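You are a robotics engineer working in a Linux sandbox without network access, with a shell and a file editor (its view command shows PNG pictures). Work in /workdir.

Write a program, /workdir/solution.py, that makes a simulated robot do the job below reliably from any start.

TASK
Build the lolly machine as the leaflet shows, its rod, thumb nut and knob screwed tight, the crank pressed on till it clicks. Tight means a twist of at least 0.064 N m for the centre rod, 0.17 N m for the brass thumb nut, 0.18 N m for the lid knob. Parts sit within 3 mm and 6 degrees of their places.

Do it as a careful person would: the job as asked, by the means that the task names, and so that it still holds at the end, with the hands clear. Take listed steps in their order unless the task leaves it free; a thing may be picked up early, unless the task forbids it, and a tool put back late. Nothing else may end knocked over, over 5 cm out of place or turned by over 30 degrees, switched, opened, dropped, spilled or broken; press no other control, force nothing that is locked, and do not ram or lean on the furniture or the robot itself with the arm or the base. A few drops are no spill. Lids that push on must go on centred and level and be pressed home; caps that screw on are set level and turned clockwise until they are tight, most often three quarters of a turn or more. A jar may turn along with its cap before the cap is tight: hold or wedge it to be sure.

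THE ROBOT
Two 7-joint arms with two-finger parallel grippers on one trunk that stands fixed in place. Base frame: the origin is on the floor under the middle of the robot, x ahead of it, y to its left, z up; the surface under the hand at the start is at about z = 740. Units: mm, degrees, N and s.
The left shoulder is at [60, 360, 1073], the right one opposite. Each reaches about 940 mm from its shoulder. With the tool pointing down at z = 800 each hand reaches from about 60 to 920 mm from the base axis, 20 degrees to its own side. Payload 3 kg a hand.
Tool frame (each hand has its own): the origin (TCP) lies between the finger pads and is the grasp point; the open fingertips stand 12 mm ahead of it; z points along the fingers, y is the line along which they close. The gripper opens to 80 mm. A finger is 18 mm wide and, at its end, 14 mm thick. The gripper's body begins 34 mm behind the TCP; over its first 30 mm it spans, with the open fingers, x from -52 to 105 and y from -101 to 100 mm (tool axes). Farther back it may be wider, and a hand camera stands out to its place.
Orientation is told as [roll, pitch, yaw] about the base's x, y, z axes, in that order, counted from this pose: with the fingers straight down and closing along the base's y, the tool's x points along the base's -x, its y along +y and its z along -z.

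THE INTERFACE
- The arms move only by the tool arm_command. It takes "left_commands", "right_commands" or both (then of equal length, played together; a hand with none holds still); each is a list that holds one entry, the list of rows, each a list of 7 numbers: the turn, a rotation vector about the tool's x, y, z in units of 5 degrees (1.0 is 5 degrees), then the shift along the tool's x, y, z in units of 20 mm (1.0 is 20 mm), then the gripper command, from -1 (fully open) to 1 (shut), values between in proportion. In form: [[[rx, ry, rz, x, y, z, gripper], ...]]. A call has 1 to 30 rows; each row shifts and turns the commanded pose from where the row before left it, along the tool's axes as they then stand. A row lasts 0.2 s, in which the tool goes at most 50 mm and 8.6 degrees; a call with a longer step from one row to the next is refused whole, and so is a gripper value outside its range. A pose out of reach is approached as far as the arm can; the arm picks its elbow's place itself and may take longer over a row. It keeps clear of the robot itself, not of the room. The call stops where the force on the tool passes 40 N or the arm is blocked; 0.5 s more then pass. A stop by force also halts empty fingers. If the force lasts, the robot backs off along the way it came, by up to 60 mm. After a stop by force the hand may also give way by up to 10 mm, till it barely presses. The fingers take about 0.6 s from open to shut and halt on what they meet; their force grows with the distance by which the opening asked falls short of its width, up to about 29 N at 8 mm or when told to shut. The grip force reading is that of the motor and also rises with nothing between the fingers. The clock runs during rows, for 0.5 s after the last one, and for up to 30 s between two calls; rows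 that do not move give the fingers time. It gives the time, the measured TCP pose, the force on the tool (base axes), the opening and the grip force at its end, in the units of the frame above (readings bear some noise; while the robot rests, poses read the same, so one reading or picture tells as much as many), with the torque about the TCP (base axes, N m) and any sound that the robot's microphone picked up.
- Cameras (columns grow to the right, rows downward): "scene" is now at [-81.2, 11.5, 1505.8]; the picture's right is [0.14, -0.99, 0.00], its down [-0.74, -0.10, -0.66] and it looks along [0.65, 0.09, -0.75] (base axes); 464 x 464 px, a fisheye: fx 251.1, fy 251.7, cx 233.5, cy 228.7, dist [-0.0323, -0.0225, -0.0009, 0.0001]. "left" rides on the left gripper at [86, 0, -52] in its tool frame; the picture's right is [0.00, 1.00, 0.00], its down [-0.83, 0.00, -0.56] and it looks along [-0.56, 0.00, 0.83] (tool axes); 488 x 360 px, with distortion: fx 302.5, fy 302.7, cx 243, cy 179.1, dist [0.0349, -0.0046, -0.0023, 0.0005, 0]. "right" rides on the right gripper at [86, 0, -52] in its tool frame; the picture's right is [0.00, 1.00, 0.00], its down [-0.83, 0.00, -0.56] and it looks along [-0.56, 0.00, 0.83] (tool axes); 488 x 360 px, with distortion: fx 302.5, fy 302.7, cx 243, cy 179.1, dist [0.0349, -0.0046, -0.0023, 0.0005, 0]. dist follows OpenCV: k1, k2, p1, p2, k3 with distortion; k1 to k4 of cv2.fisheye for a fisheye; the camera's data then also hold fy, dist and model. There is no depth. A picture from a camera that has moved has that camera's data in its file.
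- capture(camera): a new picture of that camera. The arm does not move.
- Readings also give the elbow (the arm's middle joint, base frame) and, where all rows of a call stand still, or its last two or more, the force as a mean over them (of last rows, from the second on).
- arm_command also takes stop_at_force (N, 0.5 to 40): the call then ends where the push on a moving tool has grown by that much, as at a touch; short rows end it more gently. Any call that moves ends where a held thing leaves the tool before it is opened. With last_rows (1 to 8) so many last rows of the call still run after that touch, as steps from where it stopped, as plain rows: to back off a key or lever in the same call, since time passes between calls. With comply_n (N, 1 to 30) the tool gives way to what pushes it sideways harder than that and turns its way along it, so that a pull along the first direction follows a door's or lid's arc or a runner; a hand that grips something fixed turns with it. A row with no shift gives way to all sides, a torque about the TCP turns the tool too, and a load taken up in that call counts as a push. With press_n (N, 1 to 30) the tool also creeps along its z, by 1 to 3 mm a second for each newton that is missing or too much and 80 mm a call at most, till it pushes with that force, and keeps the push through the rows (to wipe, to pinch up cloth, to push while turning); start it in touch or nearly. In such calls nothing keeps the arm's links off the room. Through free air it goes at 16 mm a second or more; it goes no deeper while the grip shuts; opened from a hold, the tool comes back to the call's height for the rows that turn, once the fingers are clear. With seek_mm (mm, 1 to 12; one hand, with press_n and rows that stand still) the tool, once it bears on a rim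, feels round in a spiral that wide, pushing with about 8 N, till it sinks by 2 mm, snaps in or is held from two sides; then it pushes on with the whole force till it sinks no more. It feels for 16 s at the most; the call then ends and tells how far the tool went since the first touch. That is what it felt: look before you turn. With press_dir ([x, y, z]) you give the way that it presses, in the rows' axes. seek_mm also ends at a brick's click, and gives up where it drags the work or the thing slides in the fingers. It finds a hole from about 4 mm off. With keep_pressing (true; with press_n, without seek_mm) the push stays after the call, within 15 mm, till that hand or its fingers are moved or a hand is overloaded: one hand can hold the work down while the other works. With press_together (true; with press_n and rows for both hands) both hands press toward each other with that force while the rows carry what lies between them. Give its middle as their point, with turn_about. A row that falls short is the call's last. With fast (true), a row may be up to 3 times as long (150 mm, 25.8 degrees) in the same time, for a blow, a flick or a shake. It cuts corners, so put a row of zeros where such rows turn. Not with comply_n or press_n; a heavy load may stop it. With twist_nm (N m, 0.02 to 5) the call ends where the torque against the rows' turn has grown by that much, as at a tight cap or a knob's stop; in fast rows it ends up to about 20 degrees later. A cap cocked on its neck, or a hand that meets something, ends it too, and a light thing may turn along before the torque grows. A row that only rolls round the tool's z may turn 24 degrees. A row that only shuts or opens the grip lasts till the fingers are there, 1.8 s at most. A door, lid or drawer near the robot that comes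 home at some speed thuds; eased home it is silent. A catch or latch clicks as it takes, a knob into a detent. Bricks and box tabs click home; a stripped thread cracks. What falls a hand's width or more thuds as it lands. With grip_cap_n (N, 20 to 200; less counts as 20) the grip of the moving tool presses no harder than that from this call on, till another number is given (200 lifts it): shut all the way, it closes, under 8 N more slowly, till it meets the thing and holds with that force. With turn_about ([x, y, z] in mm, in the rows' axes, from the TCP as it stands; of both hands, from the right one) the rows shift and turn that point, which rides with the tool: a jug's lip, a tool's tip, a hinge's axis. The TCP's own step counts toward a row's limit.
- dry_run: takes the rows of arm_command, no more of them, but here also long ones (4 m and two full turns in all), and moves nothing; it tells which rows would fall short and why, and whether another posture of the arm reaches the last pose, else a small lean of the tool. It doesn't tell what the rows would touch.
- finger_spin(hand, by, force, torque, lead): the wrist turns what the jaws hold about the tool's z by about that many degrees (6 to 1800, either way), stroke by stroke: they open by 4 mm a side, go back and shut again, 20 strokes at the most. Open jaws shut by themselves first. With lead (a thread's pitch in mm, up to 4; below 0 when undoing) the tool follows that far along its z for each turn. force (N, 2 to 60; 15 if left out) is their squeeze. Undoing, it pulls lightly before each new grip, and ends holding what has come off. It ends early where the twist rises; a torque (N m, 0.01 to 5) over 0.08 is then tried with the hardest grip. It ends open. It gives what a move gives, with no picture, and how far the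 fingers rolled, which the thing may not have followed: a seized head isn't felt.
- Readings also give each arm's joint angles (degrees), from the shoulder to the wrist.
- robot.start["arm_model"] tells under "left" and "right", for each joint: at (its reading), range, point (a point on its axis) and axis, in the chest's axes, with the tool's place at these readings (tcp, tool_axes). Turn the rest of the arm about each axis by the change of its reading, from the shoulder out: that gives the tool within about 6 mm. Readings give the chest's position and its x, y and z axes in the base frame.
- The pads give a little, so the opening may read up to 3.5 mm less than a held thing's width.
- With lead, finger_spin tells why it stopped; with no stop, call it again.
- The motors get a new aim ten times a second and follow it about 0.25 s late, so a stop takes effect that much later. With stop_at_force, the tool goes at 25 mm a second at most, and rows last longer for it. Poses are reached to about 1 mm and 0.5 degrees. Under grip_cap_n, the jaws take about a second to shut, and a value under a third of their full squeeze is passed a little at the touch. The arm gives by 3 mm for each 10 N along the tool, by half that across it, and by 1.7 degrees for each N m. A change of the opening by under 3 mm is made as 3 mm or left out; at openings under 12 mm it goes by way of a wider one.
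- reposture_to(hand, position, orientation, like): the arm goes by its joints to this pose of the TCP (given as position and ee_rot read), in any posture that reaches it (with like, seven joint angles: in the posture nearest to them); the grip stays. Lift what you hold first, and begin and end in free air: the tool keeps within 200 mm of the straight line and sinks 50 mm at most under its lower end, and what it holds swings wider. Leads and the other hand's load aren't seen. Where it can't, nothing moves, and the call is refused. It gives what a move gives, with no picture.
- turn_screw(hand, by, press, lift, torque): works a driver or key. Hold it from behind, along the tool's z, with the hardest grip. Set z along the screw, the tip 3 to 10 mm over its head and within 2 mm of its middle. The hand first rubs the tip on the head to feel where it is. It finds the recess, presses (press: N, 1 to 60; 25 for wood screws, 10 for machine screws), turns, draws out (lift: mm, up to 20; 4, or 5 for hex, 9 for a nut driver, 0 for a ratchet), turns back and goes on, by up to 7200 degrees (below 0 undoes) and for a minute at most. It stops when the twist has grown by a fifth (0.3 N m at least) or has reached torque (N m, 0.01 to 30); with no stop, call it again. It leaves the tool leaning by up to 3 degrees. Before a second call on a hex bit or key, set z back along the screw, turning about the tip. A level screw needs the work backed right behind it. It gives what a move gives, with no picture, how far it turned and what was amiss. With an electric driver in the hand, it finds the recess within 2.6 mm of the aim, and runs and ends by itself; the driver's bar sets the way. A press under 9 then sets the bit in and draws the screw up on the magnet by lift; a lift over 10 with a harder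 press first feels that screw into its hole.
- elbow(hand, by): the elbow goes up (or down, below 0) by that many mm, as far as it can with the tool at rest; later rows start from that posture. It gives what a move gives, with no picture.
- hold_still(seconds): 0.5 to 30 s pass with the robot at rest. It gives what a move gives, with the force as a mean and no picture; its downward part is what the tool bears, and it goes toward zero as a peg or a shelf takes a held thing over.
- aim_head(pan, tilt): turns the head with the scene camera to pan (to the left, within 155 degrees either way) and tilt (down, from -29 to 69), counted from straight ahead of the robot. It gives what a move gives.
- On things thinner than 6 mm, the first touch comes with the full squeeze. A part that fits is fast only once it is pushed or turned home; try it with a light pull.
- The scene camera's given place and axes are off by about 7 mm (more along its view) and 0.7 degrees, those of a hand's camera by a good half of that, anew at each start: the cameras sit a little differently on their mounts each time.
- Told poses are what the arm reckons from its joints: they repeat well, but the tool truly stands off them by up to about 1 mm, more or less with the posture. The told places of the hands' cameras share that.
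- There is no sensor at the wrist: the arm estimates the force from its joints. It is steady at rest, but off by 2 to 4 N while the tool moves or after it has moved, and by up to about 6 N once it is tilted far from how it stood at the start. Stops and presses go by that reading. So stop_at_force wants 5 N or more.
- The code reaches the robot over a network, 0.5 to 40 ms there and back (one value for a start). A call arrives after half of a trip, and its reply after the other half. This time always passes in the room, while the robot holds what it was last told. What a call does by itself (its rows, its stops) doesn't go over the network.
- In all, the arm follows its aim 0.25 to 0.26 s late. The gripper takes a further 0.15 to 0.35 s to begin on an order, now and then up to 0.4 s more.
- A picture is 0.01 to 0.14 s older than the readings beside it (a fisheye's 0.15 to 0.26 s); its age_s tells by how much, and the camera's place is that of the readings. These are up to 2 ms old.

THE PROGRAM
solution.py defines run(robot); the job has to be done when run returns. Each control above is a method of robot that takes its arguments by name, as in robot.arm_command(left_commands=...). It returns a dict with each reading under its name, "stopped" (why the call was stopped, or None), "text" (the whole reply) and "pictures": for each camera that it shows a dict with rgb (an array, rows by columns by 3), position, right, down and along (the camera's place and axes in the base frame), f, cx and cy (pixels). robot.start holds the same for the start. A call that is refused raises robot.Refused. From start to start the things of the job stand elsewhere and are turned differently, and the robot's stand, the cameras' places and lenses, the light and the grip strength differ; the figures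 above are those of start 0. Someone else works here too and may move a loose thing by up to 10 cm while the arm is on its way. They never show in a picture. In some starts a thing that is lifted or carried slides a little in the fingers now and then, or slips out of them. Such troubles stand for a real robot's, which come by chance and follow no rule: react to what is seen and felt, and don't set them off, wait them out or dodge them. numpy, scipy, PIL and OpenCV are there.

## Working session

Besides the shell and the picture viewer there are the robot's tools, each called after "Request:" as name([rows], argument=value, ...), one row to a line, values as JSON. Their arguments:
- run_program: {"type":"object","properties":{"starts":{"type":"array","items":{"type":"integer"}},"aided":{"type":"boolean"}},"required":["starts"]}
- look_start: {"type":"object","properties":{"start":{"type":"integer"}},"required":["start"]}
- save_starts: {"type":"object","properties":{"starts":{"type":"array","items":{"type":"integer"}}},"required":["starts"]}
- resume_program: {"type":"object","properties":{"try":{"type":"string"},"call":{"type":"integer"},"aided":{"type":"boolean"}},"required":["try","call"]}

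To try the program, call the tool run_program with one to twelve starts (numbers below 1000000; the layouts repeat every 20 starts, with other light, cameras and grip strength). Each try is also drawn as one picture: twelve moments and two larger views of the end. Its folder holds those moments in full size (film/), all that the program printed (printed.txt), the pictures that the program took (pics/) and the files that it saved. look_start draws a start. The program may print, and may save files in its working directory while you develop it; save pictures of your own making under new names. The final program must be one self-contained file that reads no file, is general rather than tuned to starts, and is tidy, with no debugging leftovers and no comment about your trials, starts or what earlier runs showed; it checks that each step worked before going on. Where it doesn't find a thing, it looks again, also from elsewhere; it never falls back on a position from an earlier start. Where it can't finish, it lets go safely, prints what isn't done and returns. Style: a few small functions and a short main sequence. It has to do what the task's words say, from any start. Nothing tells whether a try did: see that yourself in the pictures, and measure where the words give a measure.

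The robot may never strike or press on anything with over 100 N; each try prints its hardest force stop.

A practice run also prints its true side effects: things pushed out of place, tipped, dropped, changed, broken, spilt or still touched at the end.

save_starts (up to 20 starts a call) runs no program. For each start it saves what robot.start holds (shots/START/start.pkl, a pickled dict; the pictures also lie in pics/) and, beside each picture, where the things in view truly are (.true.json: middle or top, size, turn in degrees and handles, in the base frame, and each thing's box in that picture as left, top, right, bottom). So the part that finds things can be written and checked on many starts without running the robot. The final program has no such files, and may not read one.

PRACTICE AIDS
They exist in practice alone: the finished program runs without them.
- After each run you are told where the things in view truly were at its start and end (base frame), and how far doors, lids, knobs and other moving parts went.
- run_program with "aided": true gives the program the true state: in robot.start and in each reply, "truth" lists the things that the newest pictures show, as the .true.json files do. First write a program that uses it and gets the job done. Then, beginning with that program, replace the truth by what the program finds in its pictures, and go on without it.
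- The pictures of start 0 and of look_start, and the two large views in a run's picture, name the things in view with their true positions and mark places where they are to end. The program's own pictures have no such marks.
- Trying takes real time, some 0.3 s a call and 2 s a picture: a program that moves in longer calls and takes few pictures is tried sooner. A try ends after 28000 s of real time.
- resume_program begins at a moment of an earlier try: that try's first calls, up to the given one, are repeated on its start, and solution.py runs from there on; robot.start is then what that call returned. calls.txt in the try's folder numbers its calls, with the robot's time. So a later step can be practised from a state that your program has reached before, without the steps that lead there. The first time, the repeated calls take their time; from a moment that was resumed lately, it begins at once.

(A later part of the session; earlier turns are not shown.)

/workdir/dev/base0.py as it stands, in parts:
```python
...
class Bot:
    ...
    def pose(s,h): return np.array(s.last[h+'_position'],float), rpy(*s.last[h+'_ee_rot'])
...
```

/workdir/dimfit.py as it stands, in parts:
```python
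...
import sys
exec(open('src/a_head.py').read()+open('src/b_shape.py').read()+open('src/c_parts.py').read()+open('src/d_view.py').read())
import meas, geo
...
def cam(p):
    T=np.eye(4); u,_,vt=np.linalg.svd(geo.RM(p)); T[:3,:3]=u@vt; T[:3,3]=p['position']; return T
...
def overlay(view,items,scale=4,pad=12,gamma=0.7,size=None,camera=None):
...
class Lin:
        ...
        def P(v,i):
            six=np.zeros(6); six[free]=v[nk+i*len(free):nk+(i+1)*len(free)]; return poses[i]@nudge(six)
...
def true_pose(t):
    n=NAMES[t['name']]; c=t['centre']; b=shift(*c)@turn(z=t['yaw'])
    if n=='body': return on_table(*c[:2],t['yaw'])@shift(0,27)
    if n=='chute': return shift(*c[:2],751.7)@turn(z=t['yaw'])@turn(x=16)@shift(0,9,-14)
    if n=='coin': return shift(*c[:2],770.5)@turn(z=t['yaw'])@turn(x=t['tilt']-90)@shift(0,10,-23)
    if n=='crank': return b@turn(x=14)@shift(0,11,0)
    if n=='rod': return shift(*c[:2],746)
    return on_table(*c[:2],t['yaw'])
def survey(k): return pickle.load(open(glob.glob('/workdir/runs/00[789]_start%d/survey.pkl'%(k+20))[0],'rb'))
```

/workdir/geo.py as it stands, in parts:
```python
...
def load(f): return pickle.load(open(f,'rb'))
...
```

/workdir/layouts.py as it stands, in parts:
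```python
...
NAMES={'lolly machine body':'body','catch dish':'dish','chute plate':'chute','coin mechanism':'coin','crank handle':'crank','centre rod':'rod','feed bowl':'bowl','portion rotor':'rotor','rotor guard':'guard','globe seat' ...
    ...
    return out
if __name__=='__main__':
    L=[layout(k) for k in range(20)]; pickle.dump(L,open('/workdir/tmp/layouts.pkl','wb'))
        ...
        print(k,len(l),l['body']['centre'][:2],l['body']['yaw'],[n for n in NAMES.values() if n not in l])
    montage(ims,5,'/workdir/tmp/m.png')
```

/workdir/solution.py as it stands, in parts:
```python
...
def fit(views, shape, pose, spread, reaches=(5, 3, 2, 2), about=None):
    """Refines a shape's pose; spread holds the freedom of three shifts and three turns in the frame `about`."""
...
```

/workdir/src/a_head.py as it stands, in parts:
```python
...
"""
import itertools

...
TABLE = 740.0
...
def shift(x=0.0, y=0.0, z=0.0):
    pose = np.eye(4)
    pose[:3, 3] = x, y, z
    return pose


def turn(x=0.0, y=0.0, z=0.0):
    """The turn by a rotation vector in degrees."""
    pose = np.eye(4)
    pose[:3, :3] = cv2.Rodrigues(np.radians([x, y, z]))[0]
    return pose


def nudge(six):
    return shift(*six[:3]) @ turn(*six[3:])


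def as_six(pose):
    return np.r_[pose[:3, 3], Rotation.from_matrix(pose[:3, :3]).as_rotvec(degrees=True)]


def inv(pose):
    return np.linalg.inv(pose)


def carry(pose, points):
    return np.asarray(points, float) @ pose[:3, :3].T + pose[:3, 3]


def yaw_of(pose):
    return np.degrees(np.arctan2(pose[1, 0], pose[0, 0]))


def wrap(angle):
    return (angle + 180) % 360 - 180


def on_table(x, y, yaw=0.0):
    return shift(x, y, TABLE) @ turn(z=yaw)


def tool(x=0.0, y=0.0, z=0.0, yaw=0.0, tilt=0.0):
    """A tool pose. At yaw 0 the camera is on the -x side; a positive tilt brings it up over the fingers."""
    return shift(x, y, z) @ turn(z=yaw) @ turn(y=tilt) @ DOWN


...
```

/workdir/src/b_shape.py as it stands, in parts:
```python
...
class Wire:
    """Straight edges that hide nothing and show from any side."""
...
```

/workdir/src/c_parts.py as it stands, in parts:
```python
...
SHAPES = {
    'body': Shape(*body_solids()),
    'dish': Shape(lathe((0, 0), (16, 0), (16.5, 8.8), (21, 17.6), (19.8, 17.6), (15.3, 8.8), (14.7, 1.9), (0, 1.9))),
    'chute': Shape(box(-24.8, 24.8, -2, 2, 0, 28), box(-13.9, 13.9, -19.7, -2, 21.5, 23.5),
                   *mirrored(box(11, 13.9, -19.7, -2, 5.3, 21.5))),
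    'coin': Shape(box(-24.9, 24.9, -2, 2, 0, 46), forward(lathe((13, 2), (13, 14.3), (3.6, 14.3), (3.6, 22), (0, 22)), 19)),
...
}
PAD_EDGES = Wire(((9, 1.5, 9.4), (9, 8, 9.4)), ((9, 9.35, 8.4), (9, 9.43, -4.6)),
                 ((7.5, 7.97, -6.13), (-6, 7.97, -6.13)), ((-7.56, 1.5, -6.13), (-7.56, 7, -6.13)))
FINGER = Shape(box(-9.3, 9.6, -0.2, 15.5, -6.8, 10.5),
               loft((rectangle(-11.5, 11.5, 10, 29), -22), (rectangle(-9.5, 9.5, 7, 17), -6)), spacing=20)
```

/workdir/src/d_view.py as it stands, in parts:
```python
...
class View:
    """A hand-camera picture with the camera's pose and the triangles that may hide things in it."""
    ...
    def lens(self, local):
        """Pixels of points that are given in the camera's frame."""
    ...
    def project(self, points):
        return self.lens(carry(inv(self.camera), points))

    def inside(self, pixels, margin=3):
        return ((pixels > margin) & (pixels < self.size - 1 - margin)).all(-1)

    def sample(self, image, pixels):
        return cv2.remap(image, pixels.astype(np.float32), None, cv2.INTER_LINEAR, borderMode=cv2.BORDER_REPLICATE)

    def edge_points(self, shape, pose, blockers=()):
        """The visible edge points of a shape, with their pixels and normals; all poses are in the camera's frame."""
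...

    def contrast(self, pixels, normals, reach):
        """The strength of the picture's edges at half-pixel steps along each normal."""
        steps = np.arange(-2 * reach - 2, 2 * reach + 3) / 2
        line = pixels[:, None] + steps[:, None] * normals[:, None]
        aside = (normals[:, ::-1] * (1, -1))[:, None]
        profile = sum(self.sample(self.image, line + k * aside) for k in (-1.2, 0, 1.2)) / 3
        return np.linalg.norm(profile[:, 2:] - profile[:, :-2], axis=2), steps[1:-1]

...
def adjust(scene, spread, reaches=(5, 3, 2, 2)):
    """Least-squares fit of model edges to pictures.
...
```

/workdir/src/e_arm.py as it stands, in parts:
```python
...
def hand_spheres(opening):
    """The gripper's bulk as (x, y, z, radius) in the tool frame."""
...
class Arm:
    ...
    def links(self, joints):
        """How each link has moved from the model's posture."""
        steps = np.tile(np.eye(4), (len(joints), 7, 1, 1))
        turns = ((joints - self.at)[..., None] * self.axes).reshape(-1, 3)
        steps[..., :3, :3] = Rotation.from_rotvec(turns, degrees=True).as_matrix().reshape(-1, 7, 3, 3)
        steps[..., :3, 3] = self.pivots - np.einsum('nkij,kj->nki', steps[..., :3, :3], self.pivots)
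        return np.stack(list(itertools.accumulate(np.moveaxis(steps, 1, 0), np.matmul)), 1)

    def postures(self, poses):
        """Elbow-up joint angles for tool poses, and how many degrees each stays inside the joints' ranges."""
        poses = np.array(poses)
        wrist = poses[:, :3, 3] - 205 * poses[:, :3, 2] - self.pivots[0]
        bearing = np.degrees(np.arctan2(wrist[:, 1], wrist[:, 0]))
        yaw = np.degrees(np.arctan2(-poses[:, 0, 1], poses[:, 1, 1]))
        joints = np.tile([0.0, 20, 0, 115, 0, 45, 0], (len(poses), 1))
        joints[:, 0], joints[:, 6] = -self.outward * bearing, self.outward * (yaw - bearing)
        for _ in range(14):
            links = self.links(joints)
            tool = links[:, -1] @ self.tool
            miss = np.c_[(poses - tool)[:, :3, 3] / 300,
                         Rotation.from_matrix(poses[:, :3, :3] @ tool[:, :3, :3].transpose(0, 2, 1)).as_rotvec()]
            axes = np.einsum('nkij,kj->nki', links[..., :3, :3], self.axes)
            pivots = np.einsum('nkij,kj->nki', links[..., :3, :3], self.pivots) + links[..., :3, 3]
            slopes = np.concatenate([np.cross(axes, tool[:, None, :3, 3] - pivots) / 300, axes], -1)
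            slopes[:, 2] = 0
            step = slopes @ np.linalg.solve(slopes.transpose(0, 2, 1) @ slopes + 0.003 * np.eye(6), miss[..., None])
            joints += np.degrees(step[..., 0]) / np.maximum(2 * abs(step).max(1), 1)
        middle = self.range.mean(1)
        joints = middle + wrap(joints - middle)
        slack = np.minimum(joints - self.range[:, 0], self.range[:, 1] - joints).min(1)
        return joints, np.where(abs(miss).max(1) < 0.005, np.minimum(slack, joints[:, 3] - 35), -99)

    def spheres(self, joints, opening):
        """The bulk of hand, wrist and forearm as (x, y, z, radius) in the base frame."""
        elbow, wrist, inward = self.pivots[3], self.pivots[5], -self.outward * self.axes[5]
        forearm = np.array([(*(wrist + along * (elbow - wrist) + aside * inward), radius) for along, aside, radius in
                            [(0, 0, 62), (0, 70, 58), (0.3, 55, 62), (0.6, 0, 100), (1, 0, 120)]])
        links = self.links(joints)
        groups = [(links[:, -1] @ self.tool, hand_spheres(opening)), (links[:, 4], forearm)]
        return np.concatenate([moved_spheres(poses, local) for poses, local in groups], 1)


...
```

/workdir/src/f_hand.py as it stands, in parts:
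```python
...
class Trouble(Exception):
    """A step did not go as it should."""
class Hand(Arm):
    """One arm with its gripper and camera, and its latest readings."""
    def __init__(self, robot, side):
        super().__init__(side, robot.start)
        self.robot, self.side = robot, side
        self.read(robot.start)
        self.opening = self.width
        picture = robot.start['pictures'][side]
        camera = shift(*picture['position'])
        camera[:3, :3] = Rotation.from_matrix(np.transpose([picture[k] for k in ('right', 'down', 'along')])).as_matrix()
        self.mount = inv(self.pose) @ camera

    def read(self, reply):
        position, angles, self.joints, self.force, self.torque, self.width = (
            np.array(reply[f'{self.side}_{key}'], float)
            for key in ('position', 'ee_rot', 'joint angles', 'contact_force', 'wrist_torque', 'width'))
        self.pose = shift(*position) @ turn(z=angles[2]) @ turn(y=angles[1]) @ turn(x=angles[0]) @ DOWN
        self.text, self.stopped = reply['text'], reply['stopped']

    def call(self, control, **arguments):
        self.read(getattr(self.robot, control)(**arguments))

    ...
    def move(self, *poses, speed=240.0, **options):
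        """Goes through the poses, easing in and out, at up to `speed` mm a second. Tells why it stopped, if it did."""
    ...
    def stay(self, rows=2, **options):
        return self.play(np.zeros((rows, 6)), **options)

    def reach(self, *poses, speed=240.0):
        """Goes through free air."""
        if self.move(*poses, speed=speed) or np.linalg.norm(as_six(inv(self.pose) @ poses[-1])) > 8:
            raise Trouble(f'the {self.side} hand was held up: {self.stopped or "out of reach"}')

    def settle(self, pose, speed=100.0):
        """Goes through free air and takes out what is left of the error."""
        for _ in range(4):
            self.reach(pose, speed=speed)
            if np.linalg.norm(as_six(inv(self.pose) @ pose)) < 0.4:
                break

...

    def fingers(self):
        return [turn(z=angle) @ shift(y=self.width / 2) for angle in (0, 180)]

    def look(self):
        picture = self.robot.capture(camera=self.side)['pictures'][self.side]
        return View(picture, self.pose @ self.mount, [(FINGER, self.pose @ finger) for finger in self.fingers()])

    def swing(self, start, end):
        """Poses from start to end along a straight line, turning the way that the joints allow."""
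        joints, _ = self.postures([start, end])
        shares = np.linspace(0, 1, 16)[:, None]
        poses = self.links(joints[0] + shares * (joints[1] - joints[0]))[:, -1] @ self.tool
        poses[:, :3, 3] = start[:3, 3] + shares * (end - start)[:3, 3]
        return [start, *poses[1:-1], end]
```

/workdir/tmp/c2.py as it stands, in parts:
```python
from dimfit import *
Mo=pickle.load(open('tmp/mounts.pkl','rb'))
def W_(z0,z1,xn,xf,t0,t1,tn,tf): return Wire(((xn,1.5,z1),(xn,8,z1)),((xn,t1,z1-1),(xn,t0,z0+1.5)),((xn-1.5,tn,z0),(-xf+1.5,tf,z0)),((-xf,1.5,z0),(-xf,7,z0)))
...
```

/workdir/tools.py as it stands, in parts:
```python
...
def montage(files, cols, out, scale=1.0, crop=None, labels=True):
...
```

```bash
cd /workdir && python3 - <<'E'
s=open('src/e_arm.py').read()
a=s.index('    def postures('); b=s.index('        for _ in range(14)')
s=s[:a]+'''    def postures(self, poses, near=None):
        """Joint angles for tool poses, elbow up or near a posture, and the degrees left to the joints' limits."""
        poses = np.array(poses)
        joints = np.tile([0.0, 20, 0, 115, 0, 45, 0] if near is None else near, (len(poses), 1))
        if near is None:
            wrist = poses[:, :3, 3] - 205 * poses[:, :3, 2] - self.pivots[0]
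            bearing = np.degrees(np.arctan2(wrist[:, 1], wrist[:, 0]))
            yaw = np.degrees(np.arctan2(-poses[:, 0, 1], poses[:, 1, 1]))
            joints[:, 0], joints[:, 6] = -self.outward * bearing, self.outward * (yaw - bearing)
'''+s[b:]
s=s.replace('''            slopes[:, 2] = 0
            step = slopes @ np.linalg.solve(slopes.transpose(0, 2, 1) @ slopes + 0.003 * np.eye(6), miss[..., None])
''','''            eased = slopes * np.array([1, 1, 0.15, 1, 1, 1, 1])[:, None]
            step = eased @ np.linalg.solve(slopes.transpose(0, 2, 1) @ eased + 0.002 * np.eye(6), miss[..., None])
''')
s=s.replace('''        middle = self.range.mean(1)
        joints = middle + wrap(joints - middle)
''','''        if near is None:
            joints = self.range.mean(1) + wrap(joints - self.range.mean(1))
''')
open('src/e_arm.py','w').write(s)
s=open('src/f_hand.py').read()
a=s.index('    def swing(')
s=s[:a]+'''    def route(self, goal, height):
        """Poses and postures on the way up to a height, across, and down to the goal; None if out of reach."""
        rise, fall = (np.linspace(pose, shift(z=max(height - pose[2, 3], 0)) @ pose, 5) for pose in (self.pose, goal))
        rising, rise_slack = self.postures(rise, self.joints)
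        falling, fall_slack = self.postures(fall, self.postures([goal])[0][0])
        crossing = np.linspace(rising[-1], falling[-1], 26)[1:-1]
        cross = self.links(crossing)[:, -1] @ self.tool
        cross[:, 2, 3] = np.linspace(rise[-1, 2, 3], fall[-1, 2, 3], 26)[1:-1]
        if min(*rise_slack[1:], *fall_slack) < -5:
            return None
        return np.concatenate([rise[1:], cross, fall[::-1]]), np.concatenate([rising[1:], crossing, falling[::-1]])


'''
open('src/f_hand.py','w').write(s)
s=open('src/d_view.py').read()
s=s.replace('''    def contrast(self''','''    def best_of(self, shape, pose, trials, blur=2.0):
        """The trial pose whose edges match best, of many that look much like `pose`; all in the base frame."""
        to_camera = inv(self.camera)
        points, _, normals = self.edge_points(shape, to_camera @ pose, [(s, to_camera @ p) for s, p in self.blockers])
        if len(points) < 10:
            return pose
        points, normals = (v[::len(points) // 150 + 1] for v in (points, normals))
        local = to_camera @ trials
        pixels = self.lens(np.einsum('nij,kj->nki', local[:, :3, :3], points) + local[:, None, :3, 3])
        step = np.linalg.norm(self.sample(self.image, pixels + blur * normals)
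                              - self.sample(self.image, pixels - blur * normals), axis=2)
        return trials[(step / (step + 30) * self.inside(pixels, 0)).mean(1).argmax()]

    def contrast(self''')
open('src/d_view.py','w').write(s)
s=open('src/a_head.py').read()
s+='''def grid(*steps):
    """All nudges made of the given lists of three shifts and three turns."""
    six = np.array(list(itertools.product(*steps, *[[0.0]] * (6 - len(steps)))))
    poses = np.tile(np.eye(4), (len(six), 1, 1))
    poses[:, :3, 3], poses[:, :3, :3] = six[:, :3], Rotation.from_rotvec(six[:, 3:], degrees=True).as_matrix()
    return poses


def span(half, step):
    return np.arange(-half, half + step / 2, step)


'''
open('src/a_head.py','w').write(s)
E
cat > src/g_calib.py <<'E'
def find_mount(hand, views):
    """The camera's place on the gripper, from where the finger pads show in its pictures."""
    mount, offsets = hand.mount, []
    for view in views:
        pads = [inv(mount) @ np.diag([1, side, 1, 1]) @ shift(y=view.width / 2) for side in (1, -1)]
        both = Wire(*(carry(pad, line) for pad in pads for line in PAD_EDGES))
        bare = View(view.picture, np.eye(4))
        offsets.append(bare.best_of(both, np.eye(4), grid(span(9, 0.75), span(9, 0.75), span(16, 2)))[:3, 3])
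    return mount @ shift(*-np.median(offsets, 0))
E
python3 - <<'E'
s=open('/workdir/src/c_parts.py').read()
a=s.index('PAD_EDGES'); b=s.index('FINGER =')
s=s[:a]+s[b:]+'''def pad_edges(width):
    """The straight edges of both finger pads, in the tool frame."""
    lines = np.array([((9, 1.5, 9.4), (9, 8, 9.4)), ((9, 9.35, 8.4), (9, 9.43, -4.6)),
                      ((7.5, 7.97, -6.13), (-6, 7.97, -6.13)), ((-7.56, 1.5, -6.13), (-7.56, 7, -6.13))]) + (0, width / 2, 0)
    return Wire(*lines, *lines * (1, -1, 1))


'''
open('/workdir/src/c_parts.py','w').write(s)
E
rm src/g_calib.py
cat > tmp/c3.py <<'E'
from dimfit import *
Mo=pickle.load(open('tmp/mounts.pkl','rb')); G=grid(span(9,.75),span(9,.75),span(16,2)); out=[]
for k in range(20):
  S=survey(k); t0=time.time(); M={}; M0={}; Vs=[]; P={}; E=[]
  for h in('left','right'):
    D=[d for d in S['data'] if d['hand']==h]
    M0[h]=mt=inv(D[0]['tool'])@cam(D[0]['pic'])
    o=np.array([(View(d['pic'],np.eye(4)).best_of(pad_edges(d['width']),inv(mt),G@inv(mt))@mt)[:3,3] for d in D[:4]])
    M[h]=mt@shift(*-np.median(o,0))
    for d in D:
        v=View(d['pic'],d['tool']@M[h],[(FINGER,d['tool']@turn(z=a)@shift(y=d['width']/2)) for a in(0,180)]); v.h=h
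        Vs.append((View(d['pic'],M[h]),pad_edges(d['width']),h))
        for t in d['truth']:
            n=NAMES[t['name']]
            if n in('body','bowl','rotor','guard','seat','lid','knob','nut','plate'):
                P[n]=true_pose(t)
                if v.inside(v.project(np.array(t['centre'])),10) and d['width']>50: E.append((v,n))
  names=sorted({n for _,n in E})
  def scene(x):
      m=dict(left=inv(nudge(x[:6])),right=inv(nudge(x[6:12]))); Q={n:P[n]@nudge([x[18+3*i],x[19+3*i],0,0,0,x[20+3*i]]) for i,n in enumerate(names)}
      o=dict(left=shift(*x[12:15]),right=shift(*x[15:18]))
      return [(v,SHAPES[n],m[v.h]@inv(v.camera)@o[v.h]@Q[n]) for v,n in E]+[(v,w,m[h]@inv(v.camera)) for v,w,h in Vs]
  x,sh=adjust(scene,[2,2,2,.4,.4,.4]*2+[.3]*6+[3,3,1]*len(names),(6,4,3,2,2))
  e=[as_six(inv(M0[h]@nudge(Mo[k,h]))@M[h]@nudge(x[6*i:6*i+6])) for i,h in enumerate(M)]; out+=e
  print(k,e[0],e[1],x[18:].reshape(-1,3)[:,:2].std().round(2),np.min(sh[-10:]).round(2),round(time.time()-t0,1))
print(np.mean(out,0),np.std(out,0))
E
python3 - < tmp/c3.py
```

```text
0 [-0.23 -0.1  -0.37 -0.   -0.02  0.06] [-1.03 -0.52  0.06 -0.08  0.    0.03] 0.64 0.93 2.4
1 [ 0.89  0.72  0.74  0.07 -0.12  0.06] [ 0.2   0.76 -0.64  0.11 -0.07 -0.05] 0.3 0.98 2.4
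2 [-0.66  0.47 -0.8   0.11  0.04 -0.06] [-1.07  0.3  -0.22  0.03  0.09  0.04] 0.35 0.98 2.4
3 [ 0.54  0.52  0.    0.01 -0.06 -0.02] [-0.43  0.    0.05  0.02  0.05  0.05] 0.29 0.97 2.3
4 [-0.54  0.64 -1.01  0.27  0.1  -0.1 ] [ 0.78  0.09 -0.91  0.16  0.02 -0.07] 0.94 0.93 2.2
5 [ 0.81  0.36 -0.5  -0.02 -0.15 -0.04] [ 0.43  0.13 -0.61 -0.01 -0.18 -0.13] 0.67 0.94 2.3
6 [ 2.2  -0.22  1.34  0.   -0.27 -0.08] [-0.19 -0.42 -0.4   0.   -0.03 -0.03] 0.39 0.91 2.3
7 [-1.02  0.29  0.41  0.03  0.07  0.04] [-0.11 -0.06 -0.15  0.05 -0.06  0.02] 0.49 0.97 2.2
8 [-0.14 -0.    0.15  0.05  0.02 -0.01] [-0.22  0.61  0.04  0.04 -0.01 -0.05] 0.32 0.97 2.2
9 [ 1.27  0.21  0.07  0.1  -0.01 -0.14] [ 1.16  0.04  0.18  0.01 -0.05 -0.03] 0.69 0.95 2.3
10 [-0.89 -0.91 -0.44 -0.17  0.07  0.05] [-4.06 -1.5   0.93 -0.13  0.54  0.24] 0.41 0.86 2.2
11 [-0.26 -0.48  0.01  0.02  0.02 -0.04] [-0.38  0.01 -0.67  0.02  0.06 -0.03] 0.39 0.91 2.2
12 [-0.06 -0.27  0.61 -0.04  0.01 -0.01] [-1.75  0.72 -0.08  0.02  0.14  0.04] 0.36 0.93 2.2
13 [-0.5   1.61 -0.65  0.16 -0.05  0.06] [-0.31  0.24 -0.39  0.05 -0.09  0.07] 0.67 0.95 2.2
14 [-0.02 -0.87  0.4  -0.07  0.02 -0.04] [ 0.01 -0.24 -0.16  0.02 -0.04 -0.07] 0.48 0.85 2.1
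15 [ 0.12 -0.26  0.13  0.18 -0.04 -0.04] [-0.4   0.12  0.01  0.08  0.07  0.08] 0.62 0.94 2.2
16 [-0.98  0.17  0.79  0.05  0.04  0.02] [-0.67 -0.79 -0.2  -0.1   0.01  0.07] 0.54 0.96 2.2
17 [ 0.07 -0.51 -0.07 -0.04 -0.    0.01] [ 0.51 -0.46 -0.85  0.01 -0.13  0.07] 0.37 0.94 2.2
18 [-0.67  0.52 -0.65  0.08  0.05  0.  ] [-2.34 -0.91  1.   -0.08  0.2   0.11] 1.65 0.94 2.3
19 [-0.95  0.82  0.31  0.1   0.12 -0.1 ] [-0.77 -0.43  0.37 -0.1  -0.01  0.03] 0.52 0.96 2.3
[-0.29  0.01 -0.05  0.03  0.01 -0.  ] [1.02 0.59 0.55 0.09 0.12 0.07]
```

```bash
cd /workdir && cat >> src/c_parts.py <<'E'
SEATS = {'dish': shift(0, -86.3, 7.7), 'chute': shift(0, -53.4, 26.5), 'coin': shift(0, -53.4, 54.5),
         'crank': shift(0, -68, 73.5), 'rod': shift(z=105), 'bowl': shift(z=105), 'rotor': shift(z=109),
         'guard': shift(z=129), 'seat': shift(z=132), 'globe': shift(z=141.2), 'plate': shift(z=235),
         'nut': shift(z=252), 'lid': shift(z=244), 'knob': shift(z=276)}
KEYED = ('body', 'chute', 'coin', 'crank')

# How a part is held to fit it: the width between the pads, the opening beforehand, and tool poses in its frame.
Grip = collections.namedtuple('Grip', 'width opening poses')
PAD = shift(z=-3)
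GRIPS = {
    'body': Grip(6, 20, [tool(z=119, yaw=yaw) for yaw in range(0, 360, 30)]),
    'dish': Grip(42, 54, [tool(z=19, tilt=-24)]),
    'chute': Grip(50, 62, [tool(z=27, tilt=tilt) for tilt in (0, 14)]),
    'coin': Grip(4, 16, [tool(z=46.5)]),
    'crank': Grip(40, 52, [tool(y=-16.5, z=10.5)]),
    'rod': Grip(7.5, 24, [tool(z=166)]),
    'bowl': Grip(3.5, 14, [tool(0, y, 28, tilt=45) @ shift(z=-5) for y in (-30.2, 30.2)]),
    'rotor': Grip(22, 34, [tool(z=23.5, tilt=45) @ PAD]),
    'guard': Grip(22, 34, [tool(z=17, tilt=45) @ PAD]),
    'seat': Grip(3.5, 14, [tool(0, y, 22.5, tilt=45) @ PAD for y in (-32.2, 32.2)]),
    'globe': Grip(60, 74, [tool(z=102, tilt=tilt) @ PAD for tilt in (-40, 40)]),
    'plate': Grip(22, 34, [tool(z=22.5)]),
    'nut': Grip(23.5, 36, [tool(z=14.5)]),
    'lid': Grip(68, 80, [tool(z=15)]),
    'knob': Grip(28, 40, [tool(z=17)]),
}

# The room that the larger things take, as boxes (x, y, half width, half depth, top) in their frames.
BOXES = {'body': [(0, -27, 58, 85, 14), (0, -8, 46, 53, 117)],
         'holder': [(0, 0, 120, 30, 35)],
         'leaflet': [(0, -72, 212, 26, 95), (0, -22, 212, 26, 180), (0, 50, 212, 50, 268)]}


E
sed -i 's/^import itertools$/import collections\nimport itertools/' src/a_head.py
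cat > src/g_bench.py <<'E'
# ---------------------------------------------------------------- the bench

def prisms(name, pose):
    """The room that a thing takes, as upright prisms: (pose of the top, half sizes, rounding)."""
    if name in BOXES:
        return [(pose @ shift(x, y, top), (a, b), 0) for x, y, a, b, top in BOXES[name]]
    points, middle = carry(pose, SHAPES[name].points), carry(pose, SHAPES[name].middle)[:2]
    return [(shift(*middle, points[:, 2].max()), (0, 0), np.linalg.norm(points[:, :2] - middle, axis=1).max())]


def gap_to(spheres, obstacles):
    """The least gap of each set of spheres to the prisms."""
    gap = np.full(len(spheres), 999.0)
    for pose, half, rounding in obstacles:
        local = carry(inv(pose), spheres[..., :3])
        aside = np.maximum(np.linalg.norm(np.maximum(abs(local[..., :2]) - half, 0), axis=-1) - rounding, 0)
        gap = np.minimum(gap, (np.hypot(aside, np.maximum(local[..., 2], 0)) - spheres[..., 3]).min(1))
    return gap


def gap_between(spheres, others):
    """The least gap of each set of spheres to one other set."""
    distance = np.linalg.norm(spheres[:, :, None, :3] - others[:, :3], axis=-1)
    return (distance - spheres[:, :, None, 3] - others[:, 3]).min((1, 2))


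class Bench:
    """What is known of the things on the table, and the two hands that work among them."""

    def __init__(self, robot):
        self.hands = [Hand(robot, side) for side in ('left', 'right')]
        self.places, self.built = {}, []

    def other(self, hand):
        return self.hands[hand is self.hands[0]]

    def machine(self):
        body = self.places['body']
        return {'body': body, **{name: body @ SEATS[name] for name in self.built}}

    def obstacles(self, ignore=()):
        things = {**self.places, **(self.machine() if self.built else {})}
        bases = [(shift(*hand.pivots[0]), (0, 0), 110) for hand in self.hands]
        return bases + [prism for name, pose in things.items() if name not in ignore for prism in prisms(name, pose)]

    def rate(self, hand, poses, opening, ignore=()):
        """How much room, in mm or degrees, the arm has at each tool pose and on its way down to it."""
        poses = np.array(poses)
        joints, slack = hand.postures(poses)
        slack = np.minimum(slack, hand.postures(shift(z=130) @ poses, joints)[1])
        room = np.minimum(slack, gap_to(hand.spheres(joints, opening), self.obstacles(ignore)))
        return np.minimum(room, 12 + abs(joints[:, 5]))

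    def travel(self, hand, goal):
        """Takes a hand to a pose, across at the lowest height that clears everything."""
        other = self.other(hand)
        for height in np.arange(max(min(hand.pose[2, 3], goal[2, 3]), TABLE + 140), TABLE + 520, 30):
            route = hand.route(goal, height)
            if route:
                spheres = hand.spheres(route[1][3:-4], hand.width, hand.load_spheres())
                gap = np.minimum(gap_to(spheres, self.obstacles()), gap_between(spheres, other.bulk()))
                if gap.min() > min(25, gap[0] - 1, gap[-1] - 1) and gap.min() > 10:
                    return hand.reach(*route[0])
        raise Trouble(f'the {hand.side} hand finds no clear way')

    def park(self, hand):
        rest = tool(330, 600 * hand.outward, TABLE + 300, 20 * hand.outward)
        if np.linalg.norm(hand.pose - rest) > 20:
            self.travel(hand, rest)


E
python3 - <<'E'
s=open('/workdir/src/e_arm.py').read()
s=s.replace("joints = np.tile([0.0, 20, 0, 115, 0, 45, 0] if near is None else near, (len(poses), 1))","joints = np.zeros((len(poses), 7)) + ([0, 20, 0, 115, 0, 45, 0] if near is None else near)")
s=s.replace("def spheres(self, joints, opening):","def spheres(self, joints, opening, load=()):").replace("hand_spheres(opening)), (links","np.array([*hand_spheres(opening), *load])), (links").replace("The bulk of hand, wrist and forearm","The bulk of forearm, hand and load")
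open('/workdir/src/e_arm.py','w').write(s)
s=open('/workdir/src/f_hand.py').read()
s=s.replace("        self.opening = self.width\n","        self.opening, self.load, self.held = self.width, None, None\n")
s=s.replace('''    def fingers(self):''','''    def load_spheres(self):
        if not self.load:
            return []
        shape = SHAPES[self.load]
        if self.load == 'rod':
            return [(*carry(self.held, (0, 0, z)), 12) for z in range(8, 170, 20)]
        return [(*carry(self.held, shape.middle), shape.radius)]

    def bulk(self):
        return self.spheres(self.joints[None], self.width, self.load_spheres())[0]

    def fingers(self):''')
open('/workdir/src/f_hand.py','w').write(s)
E
cat > src/h_skills.py <<'E'
# ---------------------------------------------------------------- handling parts

def turns_of(name):
    """The turns about the upright that leave a part looking the same."""
    return [np.eye(4)] if name in KEYED else [turn(z=yaw) for yaw in range(0, 360, 15)]


def plan(bench, name):
    """The best (room, hand, grip, turn on the table, turn in the machine) for fitting a part."""
    options, turns, grips = [], np.array(turns_of(name)), GRIPS[name]
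    for hand, grip in itertools.product(bench.hands, grips.poses):
        take = bench.rate(hand, bench.places[name] @ turns @ grip, grips.opening, [name])
        put = bench.rate(hand, bench.places['body'] @ SEATS[name] @ turns @ grip, grips.opening, [name, *bench.machine()])
        options.append((min(take.max(), put.max()), hand, grip, turns[take.argmax()], turns[put.argmax()]))
    return max(options, key=lambda option: option[0])


def measure(bench, hand, name):
    """Refines the place of a thing on the table from where the hand is now."""
    view, place = hand.look(), bench.places[name]
    spread = (3, 3, 0.1, 0, 0, 4 * (name in KEYED))
    pose, share = fit([view], SHAPES[name], place, spread, (8, 5, 3, 2, 2), shift(*place[:3, 3]))
    debug('measure', name, view, [(name, pose)], as_six(inv(place) @ pose), share)
    bench.places[name] = pose


def take(bench, hand, name, grip):
    grips = GRIPS[name]
    bench.park(bench.other(hand))
    hand.opening = 80
    bench.travel(hand, shift(z=60) @ bench.places[name] @ grip)
    hand.stay()
    measure(bench, hand, name)
    goal = bench.places[name] @ grip
    hand.opening = grips.opening
    hand.reach(shift(z=25) @ goal)
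    hand.settle(goal)
    hand.grip(0)
    hand.load, hand.held = name, inv(hand.pose) @ bench.places.pop(name)
    debug('gripped', name, None, None, hand.width, hand.force)
    hand.reach(shift(z=50) @ goal, speed=100)


def measure_load(hand, view):
    name = hand.load
    pose, share = fit([view], SHAPES[name], hand.pose @ hand.held, (1, 0.5, 1, 2, 3, 2), (10, 6, 4, 3, 2, 2), hand.pose)
    debug('load', name, view, [(name, pose)], as_six(inv(hand.pose) @ pose @ inv(hand.held)), share)
    hand.held = inv(hand.pose) @ pose
    view.blockers.append((SHAPES[name], pose))


def measure_machine(bench, view):
    body, names = bench.places['body'], [name for name in bench.machine()]
    seats = [SEATS.get(name, np.eye(4)) for name in names]

    def moved(values):
        return body @ nudge([*values[:3], 0, 0, values[3]])

    values, shares = adjust(lambda v: [(view, SHAPES[name], inv(view.camera) @ moved(v) @ seat)
                                       for name, seat in zip(names, seats)], (3, 3, 0.1, 2), (8, 5, 3, 2, 2))
    bench.places['body'] = moved(values)
    debug('machine', '', view, list(bench.machine().items()), values, np.array(shares))


def aim_for(hand, goal):
    """The tool pose that brings the held part to a goal; a round part keeps the tool's heading."""
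    if hand.load not in KEYED:
        goal = goal @ turn(z=yaw_of(inv(goal) @ hand.pose @ hand.held))
    return goal @ inv(hand.held)


def line_up(bench, hand, above):
    """Holds the load at an offset from its seat, going by a picture that shows both."""
    hand.stay()
    view = hand.look()
    measure_load(hand, view)
    measure_machine(bench, view)
    hand.settle(aim_for(hand, bench.places['body'] @ above @ SEATS[hand.load]))


def bring(bench, name, above):
    """Fetches a part and lines it up with its seat."""
    room, hand, grip, on_table_turn, in_machine_turn = plan(bench, name)
    debug('plan', name, None, None, hand.side, room)
    bench.places[name] = bench.places[name] @ on_table_turn
    take(bench, hand, name, grip)
    bench.travel(hand, bench.places['body'] @ above @ SEATS[name] @ in_machine_turn @ inv(hand.held))
    line_up(bench, hand, above)
    return hand


E
cat > dev/h.py <<'E'
import pickle,time,os,glob
np.set_printoptions(suppress=True,precision=2,linewidth=200)
NAMES={'lolly machine body':'body','catch dish':'dish','chute plate':'chute','coin mechanism':'coin','crank handle':'crank','centre rod':'rod','feed bowl':'bowl','portion rotor':'rotor','rotor guard':'guard','globe seat':'seat','clear globe':'globe','globe top plate':'plate','brass thumb nut':'nut','domed lid':'lid','lid knob':'knob','timber parts holder':'holder','lolly machine leaflet':'leaflet'}
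DEV=dict(n=0,calls=0,clock=0,truth={},log=open('log.txt','a',buffering=1))
def fmt(v): return str(round(float(v),2)) if isinstance(v,(float,np.floating)) else str(v)
def say(*a): print('[%d %.0fs]'%(DEV['calls'],DEV['clock']),*map(fmt,a),file=DEV['log'])
def debug(what,name,view,items,*info):
    tag=''
    if view is not None:
        DEV['n']+=1; tag='d%03d'%DEV['n']; os.makedirs('dbg',exist_ok=True)
        pickle.dump(dict(pic=dict(rgb=view.rgb,f=view.focal[0],fy=view.focal[1],cx=view.centre[0],cy=view.centre[1],dist=view.dist),camera=view.camera,items=items,what=what,
            blockers=[('finger' if s is FINGER else [k for k in SHAPES if SHAPES[k] is s][0],p) for s,p in view.blockers],truth=dict(DEV['truth'])),open('dbg/'+tag+'.pkl','wb'))
    say(what,name,tag,*info)
class Spy:
    def __init__(s,robot): s.r=robot; s.start=robot.start; s.Refused=robot.Refused
    def __getattr__(s,k):
        def f(**a):
            rep=getattr(s.r,k)(**a); DEV['calls']+=1; DEV['clock']=rep.get('clock',DEV['clock'])
            for t in rep.get('truth') or []: DEV['truth'][NAMES.get(t['name'])]={**t,'call':DEV['calls']}
            extra=[l for l in rep['text'].split('\n') if not l.startswith(('left_','right_','chest','head','clock','left joints','right joints'))]
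            if extra and k!='capture': say('   >',k,' | '.join(extra))
            return rep
        return f
def true_pose(t):
    n=NAMES[t['name']]; c=t['centre']; b=shift(*c)@turn(z=t['yaw'])
    if n=='body': return on_table(*c[:2],t['yaw'])@shift(0,27)
    if n=='chute': return shift(*c[:2],751.7)@turn(z=t['yaw'])@turn(x=16)@shift(0,9,-14)
    if n=='coin': return shift(*c[:2],770.5)@turn(z=t['yaw'])@turn(x=t['tilt']-90)@shift(0,10,-23)
    if n=='crank': return b@turn(x=14)@shift(0,11,0)
    if n=='rod': return shift(*c[:2],746)
    return on_table(*c[:2],t['yaw'])
def tell(bench,*names):
    for n in names:
        t=DEV['truth'].get(n)
        if t: say('TRUTH',n,carry(inv(bench.places['body']),t['centre']),'yaw',wrap(t['yaw']-yaw_of(bench.places['body'])),'tilt',t['tilt'],np.array(t['foot_top_z'])-740,'@',t['call'])
def begin(robot,state=None):
    robot=Spy(robot)
    if state:
        S=pickle.load(open(glob.glob('/workdir/runs/'+state)[0],'rb')); robot.start={**S['start'],**{k:v for k,v in robot.start.items() if k not in('pictures','arm_model')}}; DEV['start']=S['start']
        bench=Bench(robot); bench.places,bench.built=S['places'],S['built']; DEV['calls']=S['calls']
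        for h,d in zip(bench.hands,S['hands']): h.__dict__.update(d)
        return bench
    DEV['start']=robot.start; bench=Bench(robot)
    k=int(os.getcwd().split('start')[-1])%20
    bench.places={n:true_pose(t) for n,t in pickle.load(open('/workdir/tmp/layouts.pkl','rb'))[k].items()}
    G=grid(span(9,.75),span(9,.75),span(16,2))
    for h in bench.hands:
        v=View(robot.start['pictures'][h.side],np.eye(4)); w=pad_edges(h.width)
        p=v.best_of(w,inv(h.mount),G@inv(h.mount)); p,sh=fit([v],w,p,(2,2,2,.1,.1,.3),about=np.eye(4)); say('mount',as_six(p@h.mount),sh); h.mount=inv(p)
    return bench
def save(bench,tag):
    bench.hands[0].call('hold_still',seconds=0.5)
    pickle.dump(dict(start=DEV['start'],places=bench.places,built=bench.built,calls=DEV['calls'],hands=[{k:h.__dict__[k] for k in('mount','opening','load','held')} for h in bench.hands]),open(tag+'.pkl','wb'))
    say('SAVED',tag)
def snap(hand,what='snap',items=()):
    hand.stay(1); debug(what,'',hand.look(),list(items))
E
cat > show.py <<'E'
# usage: show.py run cols scale d001 d002:z ...   (:z = zoom on items, :r = raw)
from dimfit import *
def dbg(run,tag):
    d=pickle.load(open(glob.glob('/workdir/runs/%s*/dbg/d%03d.pkl'%(run,int(tag)))[0],'rb'))
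    return View(d['pic'],d['camera'],[(FINGER if n=='finger' else SHAPES[n],p) for n,p in d['blockers']]),d
if __name__=='__main__':
    ims=[]; sc=float(sys.argv[3])
    for a in sys.argv[4:]:
        t,_,m=a.partition(':'); run=sys.argv[1]
        if '/' in t: run,t=t.split('/')
        v,d=dbg(run,t); items=[(SHAPES[n],p) for n,p in d['items'] or [] if n in SHAPES]
        if m=='r' or not items: im=cv2.resize((255*(v.rgb[::-1,::-1,::-1]/255.)**.7).astype(np.uint8),None,fx=sc,fy=sc,interpolation=cv2.INTER_CUBIC)
        else: im=overlay(v,items,size=int(400*sc)) if m=='z' else overlay(v,items,sc,999)
        cv2.putText(im,a+' '+d['what'],(3,im.shape[0]-5),0,0.45,(0,255,255),1); ims.append(im)
    montage(ims,int(sys.argv[2]),'/workdir/tmp/m.png')
E
cat > build.sh <<'E'
#!/bin/bash
# build.sh dev/eN.py : dev build with harness
cd /workdir; cat src/[a-y]_*.py dev/h.py "$@" > solution.py; python3 -m py_compile solution.py
E
chmod +x build.sh
cat > dev/e7.py <<'E'
def leave(bench,hand,name,opening):
    hand.grip(opening); hand.load=None; bench.built.append(name)
    hand.reach(shift(z=50)@hand.pose,speed=100); hand.opening=80; hand.stay(); measure_machine(bench,hand.look()); tell(bench,'body',name); save(bench,name)
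def run(robot):
    bench=begin(robot)
    for name,above,stop,op in [('dish',18,0.5,50),('chute',68,42,58),('coin',40,13,9)]:
        hand=bring(bench,name,shift(z=above))
        line_up(bench,hand,shift(z=above-8))
        hand.move(aim_for(hand,bench.places['body']@shift(z=stop)@SEATS[name]),speed=25,stop_at_force=5)
        say('down',as_six(inv(bench.places['body']@SEATS[name])@hand.pose@hand.held),hand.force); snap(hand)
        leave(bench,hand,name,op)
    hand=bring(bench,'crank',shift(y=-16,z=0)); save(bench,'crank0')
E
./build.sh dev/e7.py
```

```text
(no output)
```

Request:
run_program(starts=[0], aided=true)

```text
start 0: the program crashed; ended at 22 s after 10 calls; force stops 1, the hardest at 62 N; side effects: lolly dish is still touched; picture: runs/013_start0/film.png
truly, at the start (base frame, mm): lolly machine body middle [476.0, 20.0, 798.0], turned -58.0 degrees; catch dish middle [497.0, 468.0, 749.0], turned -68.0 degrees; chute plate middle [622.0, 211.0, 752.0], turned 173.0 degrees; coin mechanism middle [475.0, 291.0, 771.0], turned -92.0 degrees; feed bowl middle [622.0, 395.0, 757.0], turned -34.0 degrees; portion rotor middle [748.0, -17.0, 750.0], turned 176.0 degrees; rotor guard middle [701.0, 242.0, 749.0], turned 65.0 degrees; globe seat middle [387.0, -187.0, 748.0], turned 73.0 degrees; clear globe middle [507.0, -395.0, 790.0], turned 104.0 degrees; globe top plate middle [617.0, -169.0, 749.0], turned -135.0 degrees; domed lid middle [372.0, -322.0, 756.0], turned 22.0 degrees; crank handle middle [641.0, -6.0, 748.0], turned 41.0 degrees; centre rod middle [480.0, 205.0, 838.0], turned -92.0 degrees; brass thumb nut middle [664.0, -86.0, 747.0], turned 147.0 degrees; lid knob middle [543.0, -134.0, 751.0],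 turned 8.0 degrees; timber parts holder middle [483.0, 300.0, 757.0], turned -92.0 degrees
truly, at the end (base frame, mm): lolly machine body middle [476.0, 20.0, 798.0], turned -58.0 degrees; catch dish middle [424.0, -15.0, 806.0], turned -148.0 degrees; chute plate middle [622.0, 211.0, 752.0], turned 173.0 degrees; coin mechanism middle [475.0, 291.0, 771.0], turned -92.0 degrees; feed bowl middle [622.0, 395.0, 757.0], turned -34.0 degrees; portion rotor middle [748.0, -17.0, 750.0], turned 176.0 degrees; rotor guard middle [701.0, 242.0, 749.0], turned 65.0 degrees; globe seat middle [387.0, -187.0, 748.0], turned 73.0 degrees; clear globe middle [507.0, -395.0, 790.0], turned 104.0 degrees; globe top plate middle [617.0, -169.0, 749.0], turned -135.0 degrees; domed lid middle [372.0, -322.0, 756.0], turned 22.0 degrees; crank handle middle [641.0, -6.0, 748.0], turned 41.0 degrees; centre rod middle [480.0, 205.0, 838.0], turned -92.0 degrees; timber parts holder middle [483.0, 300.0, 757.0], turned -92.0 degrees
Traceback (most recent call last):
  File "solution.py", line 792, in run
    hand=bring(bench,name,shift(z=above))
  File "solution.py", line 725, in bring
    bench.travel(hand, bench.places['body'] @ above @ SEATS[name] @ in_machine_turn @ inv(hand.held))
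    ~~~~~~~~~~~~^^^^^^^^^^^^^^^^^^^^^^^^^^^^^^^^^^^^^^^^^^^^^^^^^^^^^^^^^^^^^^^^^^^^^^^^^^^^^^^^^^^^^
  File "solution.py", line 630, in travel
    return hand.reach(*route[0])
           ~~~~~~~~~~^^^^^^^^^^^
  File "solution.py", line 524, in reach
    raise Trouble(f'the {self.side} hand was held up: {self.stopped or "out of reach"}')
<run_path>.Trouble: the left hand was held up: stopped in row 21 (left hand): the force on the tool passed its limit at 62 N (the readings are from after the stop); the commanded pose is now the measured one
```

```bash
cd /workdir && cat $(ls -d runs/* | tail -1)/log.txt | cut -c1-260
```

```text
[0 0s] mount [-0.52  1.54 -1.6  -0.    0.02  0.3 ] 0.95
[0 0s] mount [-1.95  2.9  -2.3   0.    0.01  0.19] 0.99
[0 0s] plan dish  left 35.19
[4 11s] measure dish d001 [-0.98 -0.49 -0.01  0.    0.   -0.  ] 0.62
[8 16s] gripped dish  40.0 [ 1.9 -0.8 -1.1]
[10 22s]    > arm_command stops so far: 1, the hardest at 62 N | stopped in row 21 (left hand): the force on the tool passed its limit at 62 N (the readings are from after the stop); the commanded pose is now the measured one
```

```bash
cd /workdir && python3 - <<'E'
s=open('/workdir/src/h_skills.py').read()
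s=s.replace('''    options, turns, grips = [], np.array(turns_of(name)), GRIPS[name]
''','''    options, turns, grips = [], np.array(turns_of(name)), GRIPS[name]
    seats = bench.places['body'] @ SEATS[name] @ (turns[:1] if name == 'dish' else turns)
''').replace("bench.places['body'] @ SEATS[name] @ turns @ grip","seats @ grip")
open('/workdir/src/h_skills.py','w').write(s)
s=open('/workdir/src/g_bench.py').read()
s=s.replace('''                    return hand.reach(*route[0])''','''                    hand.reach(*route[0][:-4])
                    return hand.reach(goal, speed=140)''')
open('/workdir/src/g_bench.py','w').write(s)
E
cat > lg <<'E'
#!/bin/bash
cat $(ls -d /workdir/runs/$1* | tail -1)/log.txt | cut -c1-${2:-250}
E
chmod +x lg; ./build.sh dev/e7.py
```

```text
(no output)
```

Request:
run_program(starts=[0], aided=true)

```text
start 0: the program crashed; ended at 25 s after 15 calls; force stops 1, the hardest at 78 N; side effects: lolly dish is still touched; picture: runs/014_start0/film.png
truly, at the start (base frame, mm): lolly machine body middle [476.0, 20.0, 798.0], turned -58.0 degrees; catch dish middle [497.0, 468.0, 749.0], turned -68.0 degrees; chute plate middle [622.0, 211.0, 752.0], turned 173.0 degrees; coin mechanism middle [475.0, 291.0, 771.0], turned -92.0 degrees; feed bowl middle [622.0, 395.0, 757.0], turned -34.0 degrees; portion rotor middle [748.0, -17.0, 750.0], turned 176.0 degrees; rotor guard middle [701.0, 242.0, 749.0], turned 65.0 degrees; globe seat middle [387.0, -187.0, 748.0], turned 73.0 degrees; clear globe middle [507.0, -395.0, 790.0], turned 104.0 degrees; globe top plate middle [617.0, -169.0, 749.0], turned -135.0 degrees; domed lid middle [372.0, -322.0, 756.0], turned 22.0 degrees; crank handle middle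 [641.0, -6.0, 748.0], turned 41.0 degrees; centre rod middle [480.0, 205.0, 838.0], turned -92.0 degrees; brass thumb nut middle [664.0, -86.0, 747.0], turned 147.0 degrees; lid knob middle [543.0, -134.0, 751.0], turned 8.0 degrees; timber parts holder middle [483.0, 300.0, 757.0], turned -92.0 degrees
truly, at the end (base frame, mm): lolly machine body middle [479.0, 20.0, 798.0], turned -58.0 degrees; catch dish middle [430.0, -13.0, 809.0], turned -28.0 degrees; chute plate middle [622.0, 211.0, 752.0], turned 173.0 degrees; coin mechanism middle [475.0, 291.0, 771.0], turned -92.0 degrees; feed bowl middle [622.0, 395.0, 757.0], turned -34.0 degrees; portion rotor middle [748.0, -17.0, 750.0], turned 176.0 degrees; rotor guard middle [701.0, 242.0, 749.0], turned 65.0 degrees; globe seat middle [387.0, -187.0, 748.0], turned 73.0 degrees; clear globe middle [507.0, -395.0, 790.0], turned 104.0 degrees; globe top plate middle [617.0, -169.0, 749.0], turned -135.0 degrees; domed lid middle [372.0, -322.0, 756.0], turned 22.0 degrees; centre rod middle [480.0, 205.0, 838.0], turned -92.0 degrees; timber parts holder middle [483.0, 300.0, 757.0], turned -92.0 degrees
Traceback (most recent call last):
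  File "solution.py", line 794, in run
    hand=bring(bench,name,shift(z=above))
  File "solution.py", line 727, in bring
    bench.travel(hand, bench.places['body'] @ above @ SEATS[name] @ in_machine_turn @ inv(hand.held))
    ~~~~~~~~~~~~^^^^^^^^^^^^^^^^^^^^^^^^^^^^^^^^^^^^^^^^^^^^^^^^^^^^^^^^^^^^^^^^^^^^^^^^^^^^^^^^^^^^^
  File "solution.py", line 631, in travel
    return hand.reach(goal, speed=140)
           ~~~~~~~~~~^^^^^^^^^^^^^^^^^
  File "solution.py", line 524, in reach
    raise Trouble(f'the {self.side} hand was held up: {self.stopped or "out of reach"}')
<run_path>.Trouble: the left hand was held up: stopped in row 10 (left hand): the force on the tool passed its limit at 78 N (the readings are from after the stop); the commanded pose is now the measured one
```

```bash
cd /workdir && ./lg
```

```text
[0 0s] mount [-0.52  1.54 -1.6  -0.    0.02  0.3 ] 0.95
[0 0s] mount [-1.95  2.9  -2.3   0.    0.01  0.19] 0.99
[0 0s] plan dish  left 15.56
[6 11s] measure dish d001 [-1.04 -0.73 -0.01  0.    0.   -0.  ] 0.62
[12 17s] gripped dish  40.0 [ 1.2 -1.7 -1.9]
[15 25s]    > arm_command stops so far: 1, the hardest at 78 N | stopped in row 10 (left hand): the force on the tool passed its limit at 78 N (the readings are from after the stop); the commanded pose is now the measured one
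```

```bash
cd /workdir && sed -i "s/\[tool(z=19, tilt=-24)\]/[tool(z=19, yaw=90, tilt=-24)]/; s/\[tool(z=27, tilt=tilt) for/[tool(z=27, yaw=90, tilt=tilt) for/; s/\[tool(y=-16.5, z=10.5)\]/[tool(y=-16.5, z=10.5, yaw=90)]/" src/c_parts.py && ./build.sh dev/e7.py
```

```text
(no output)
```

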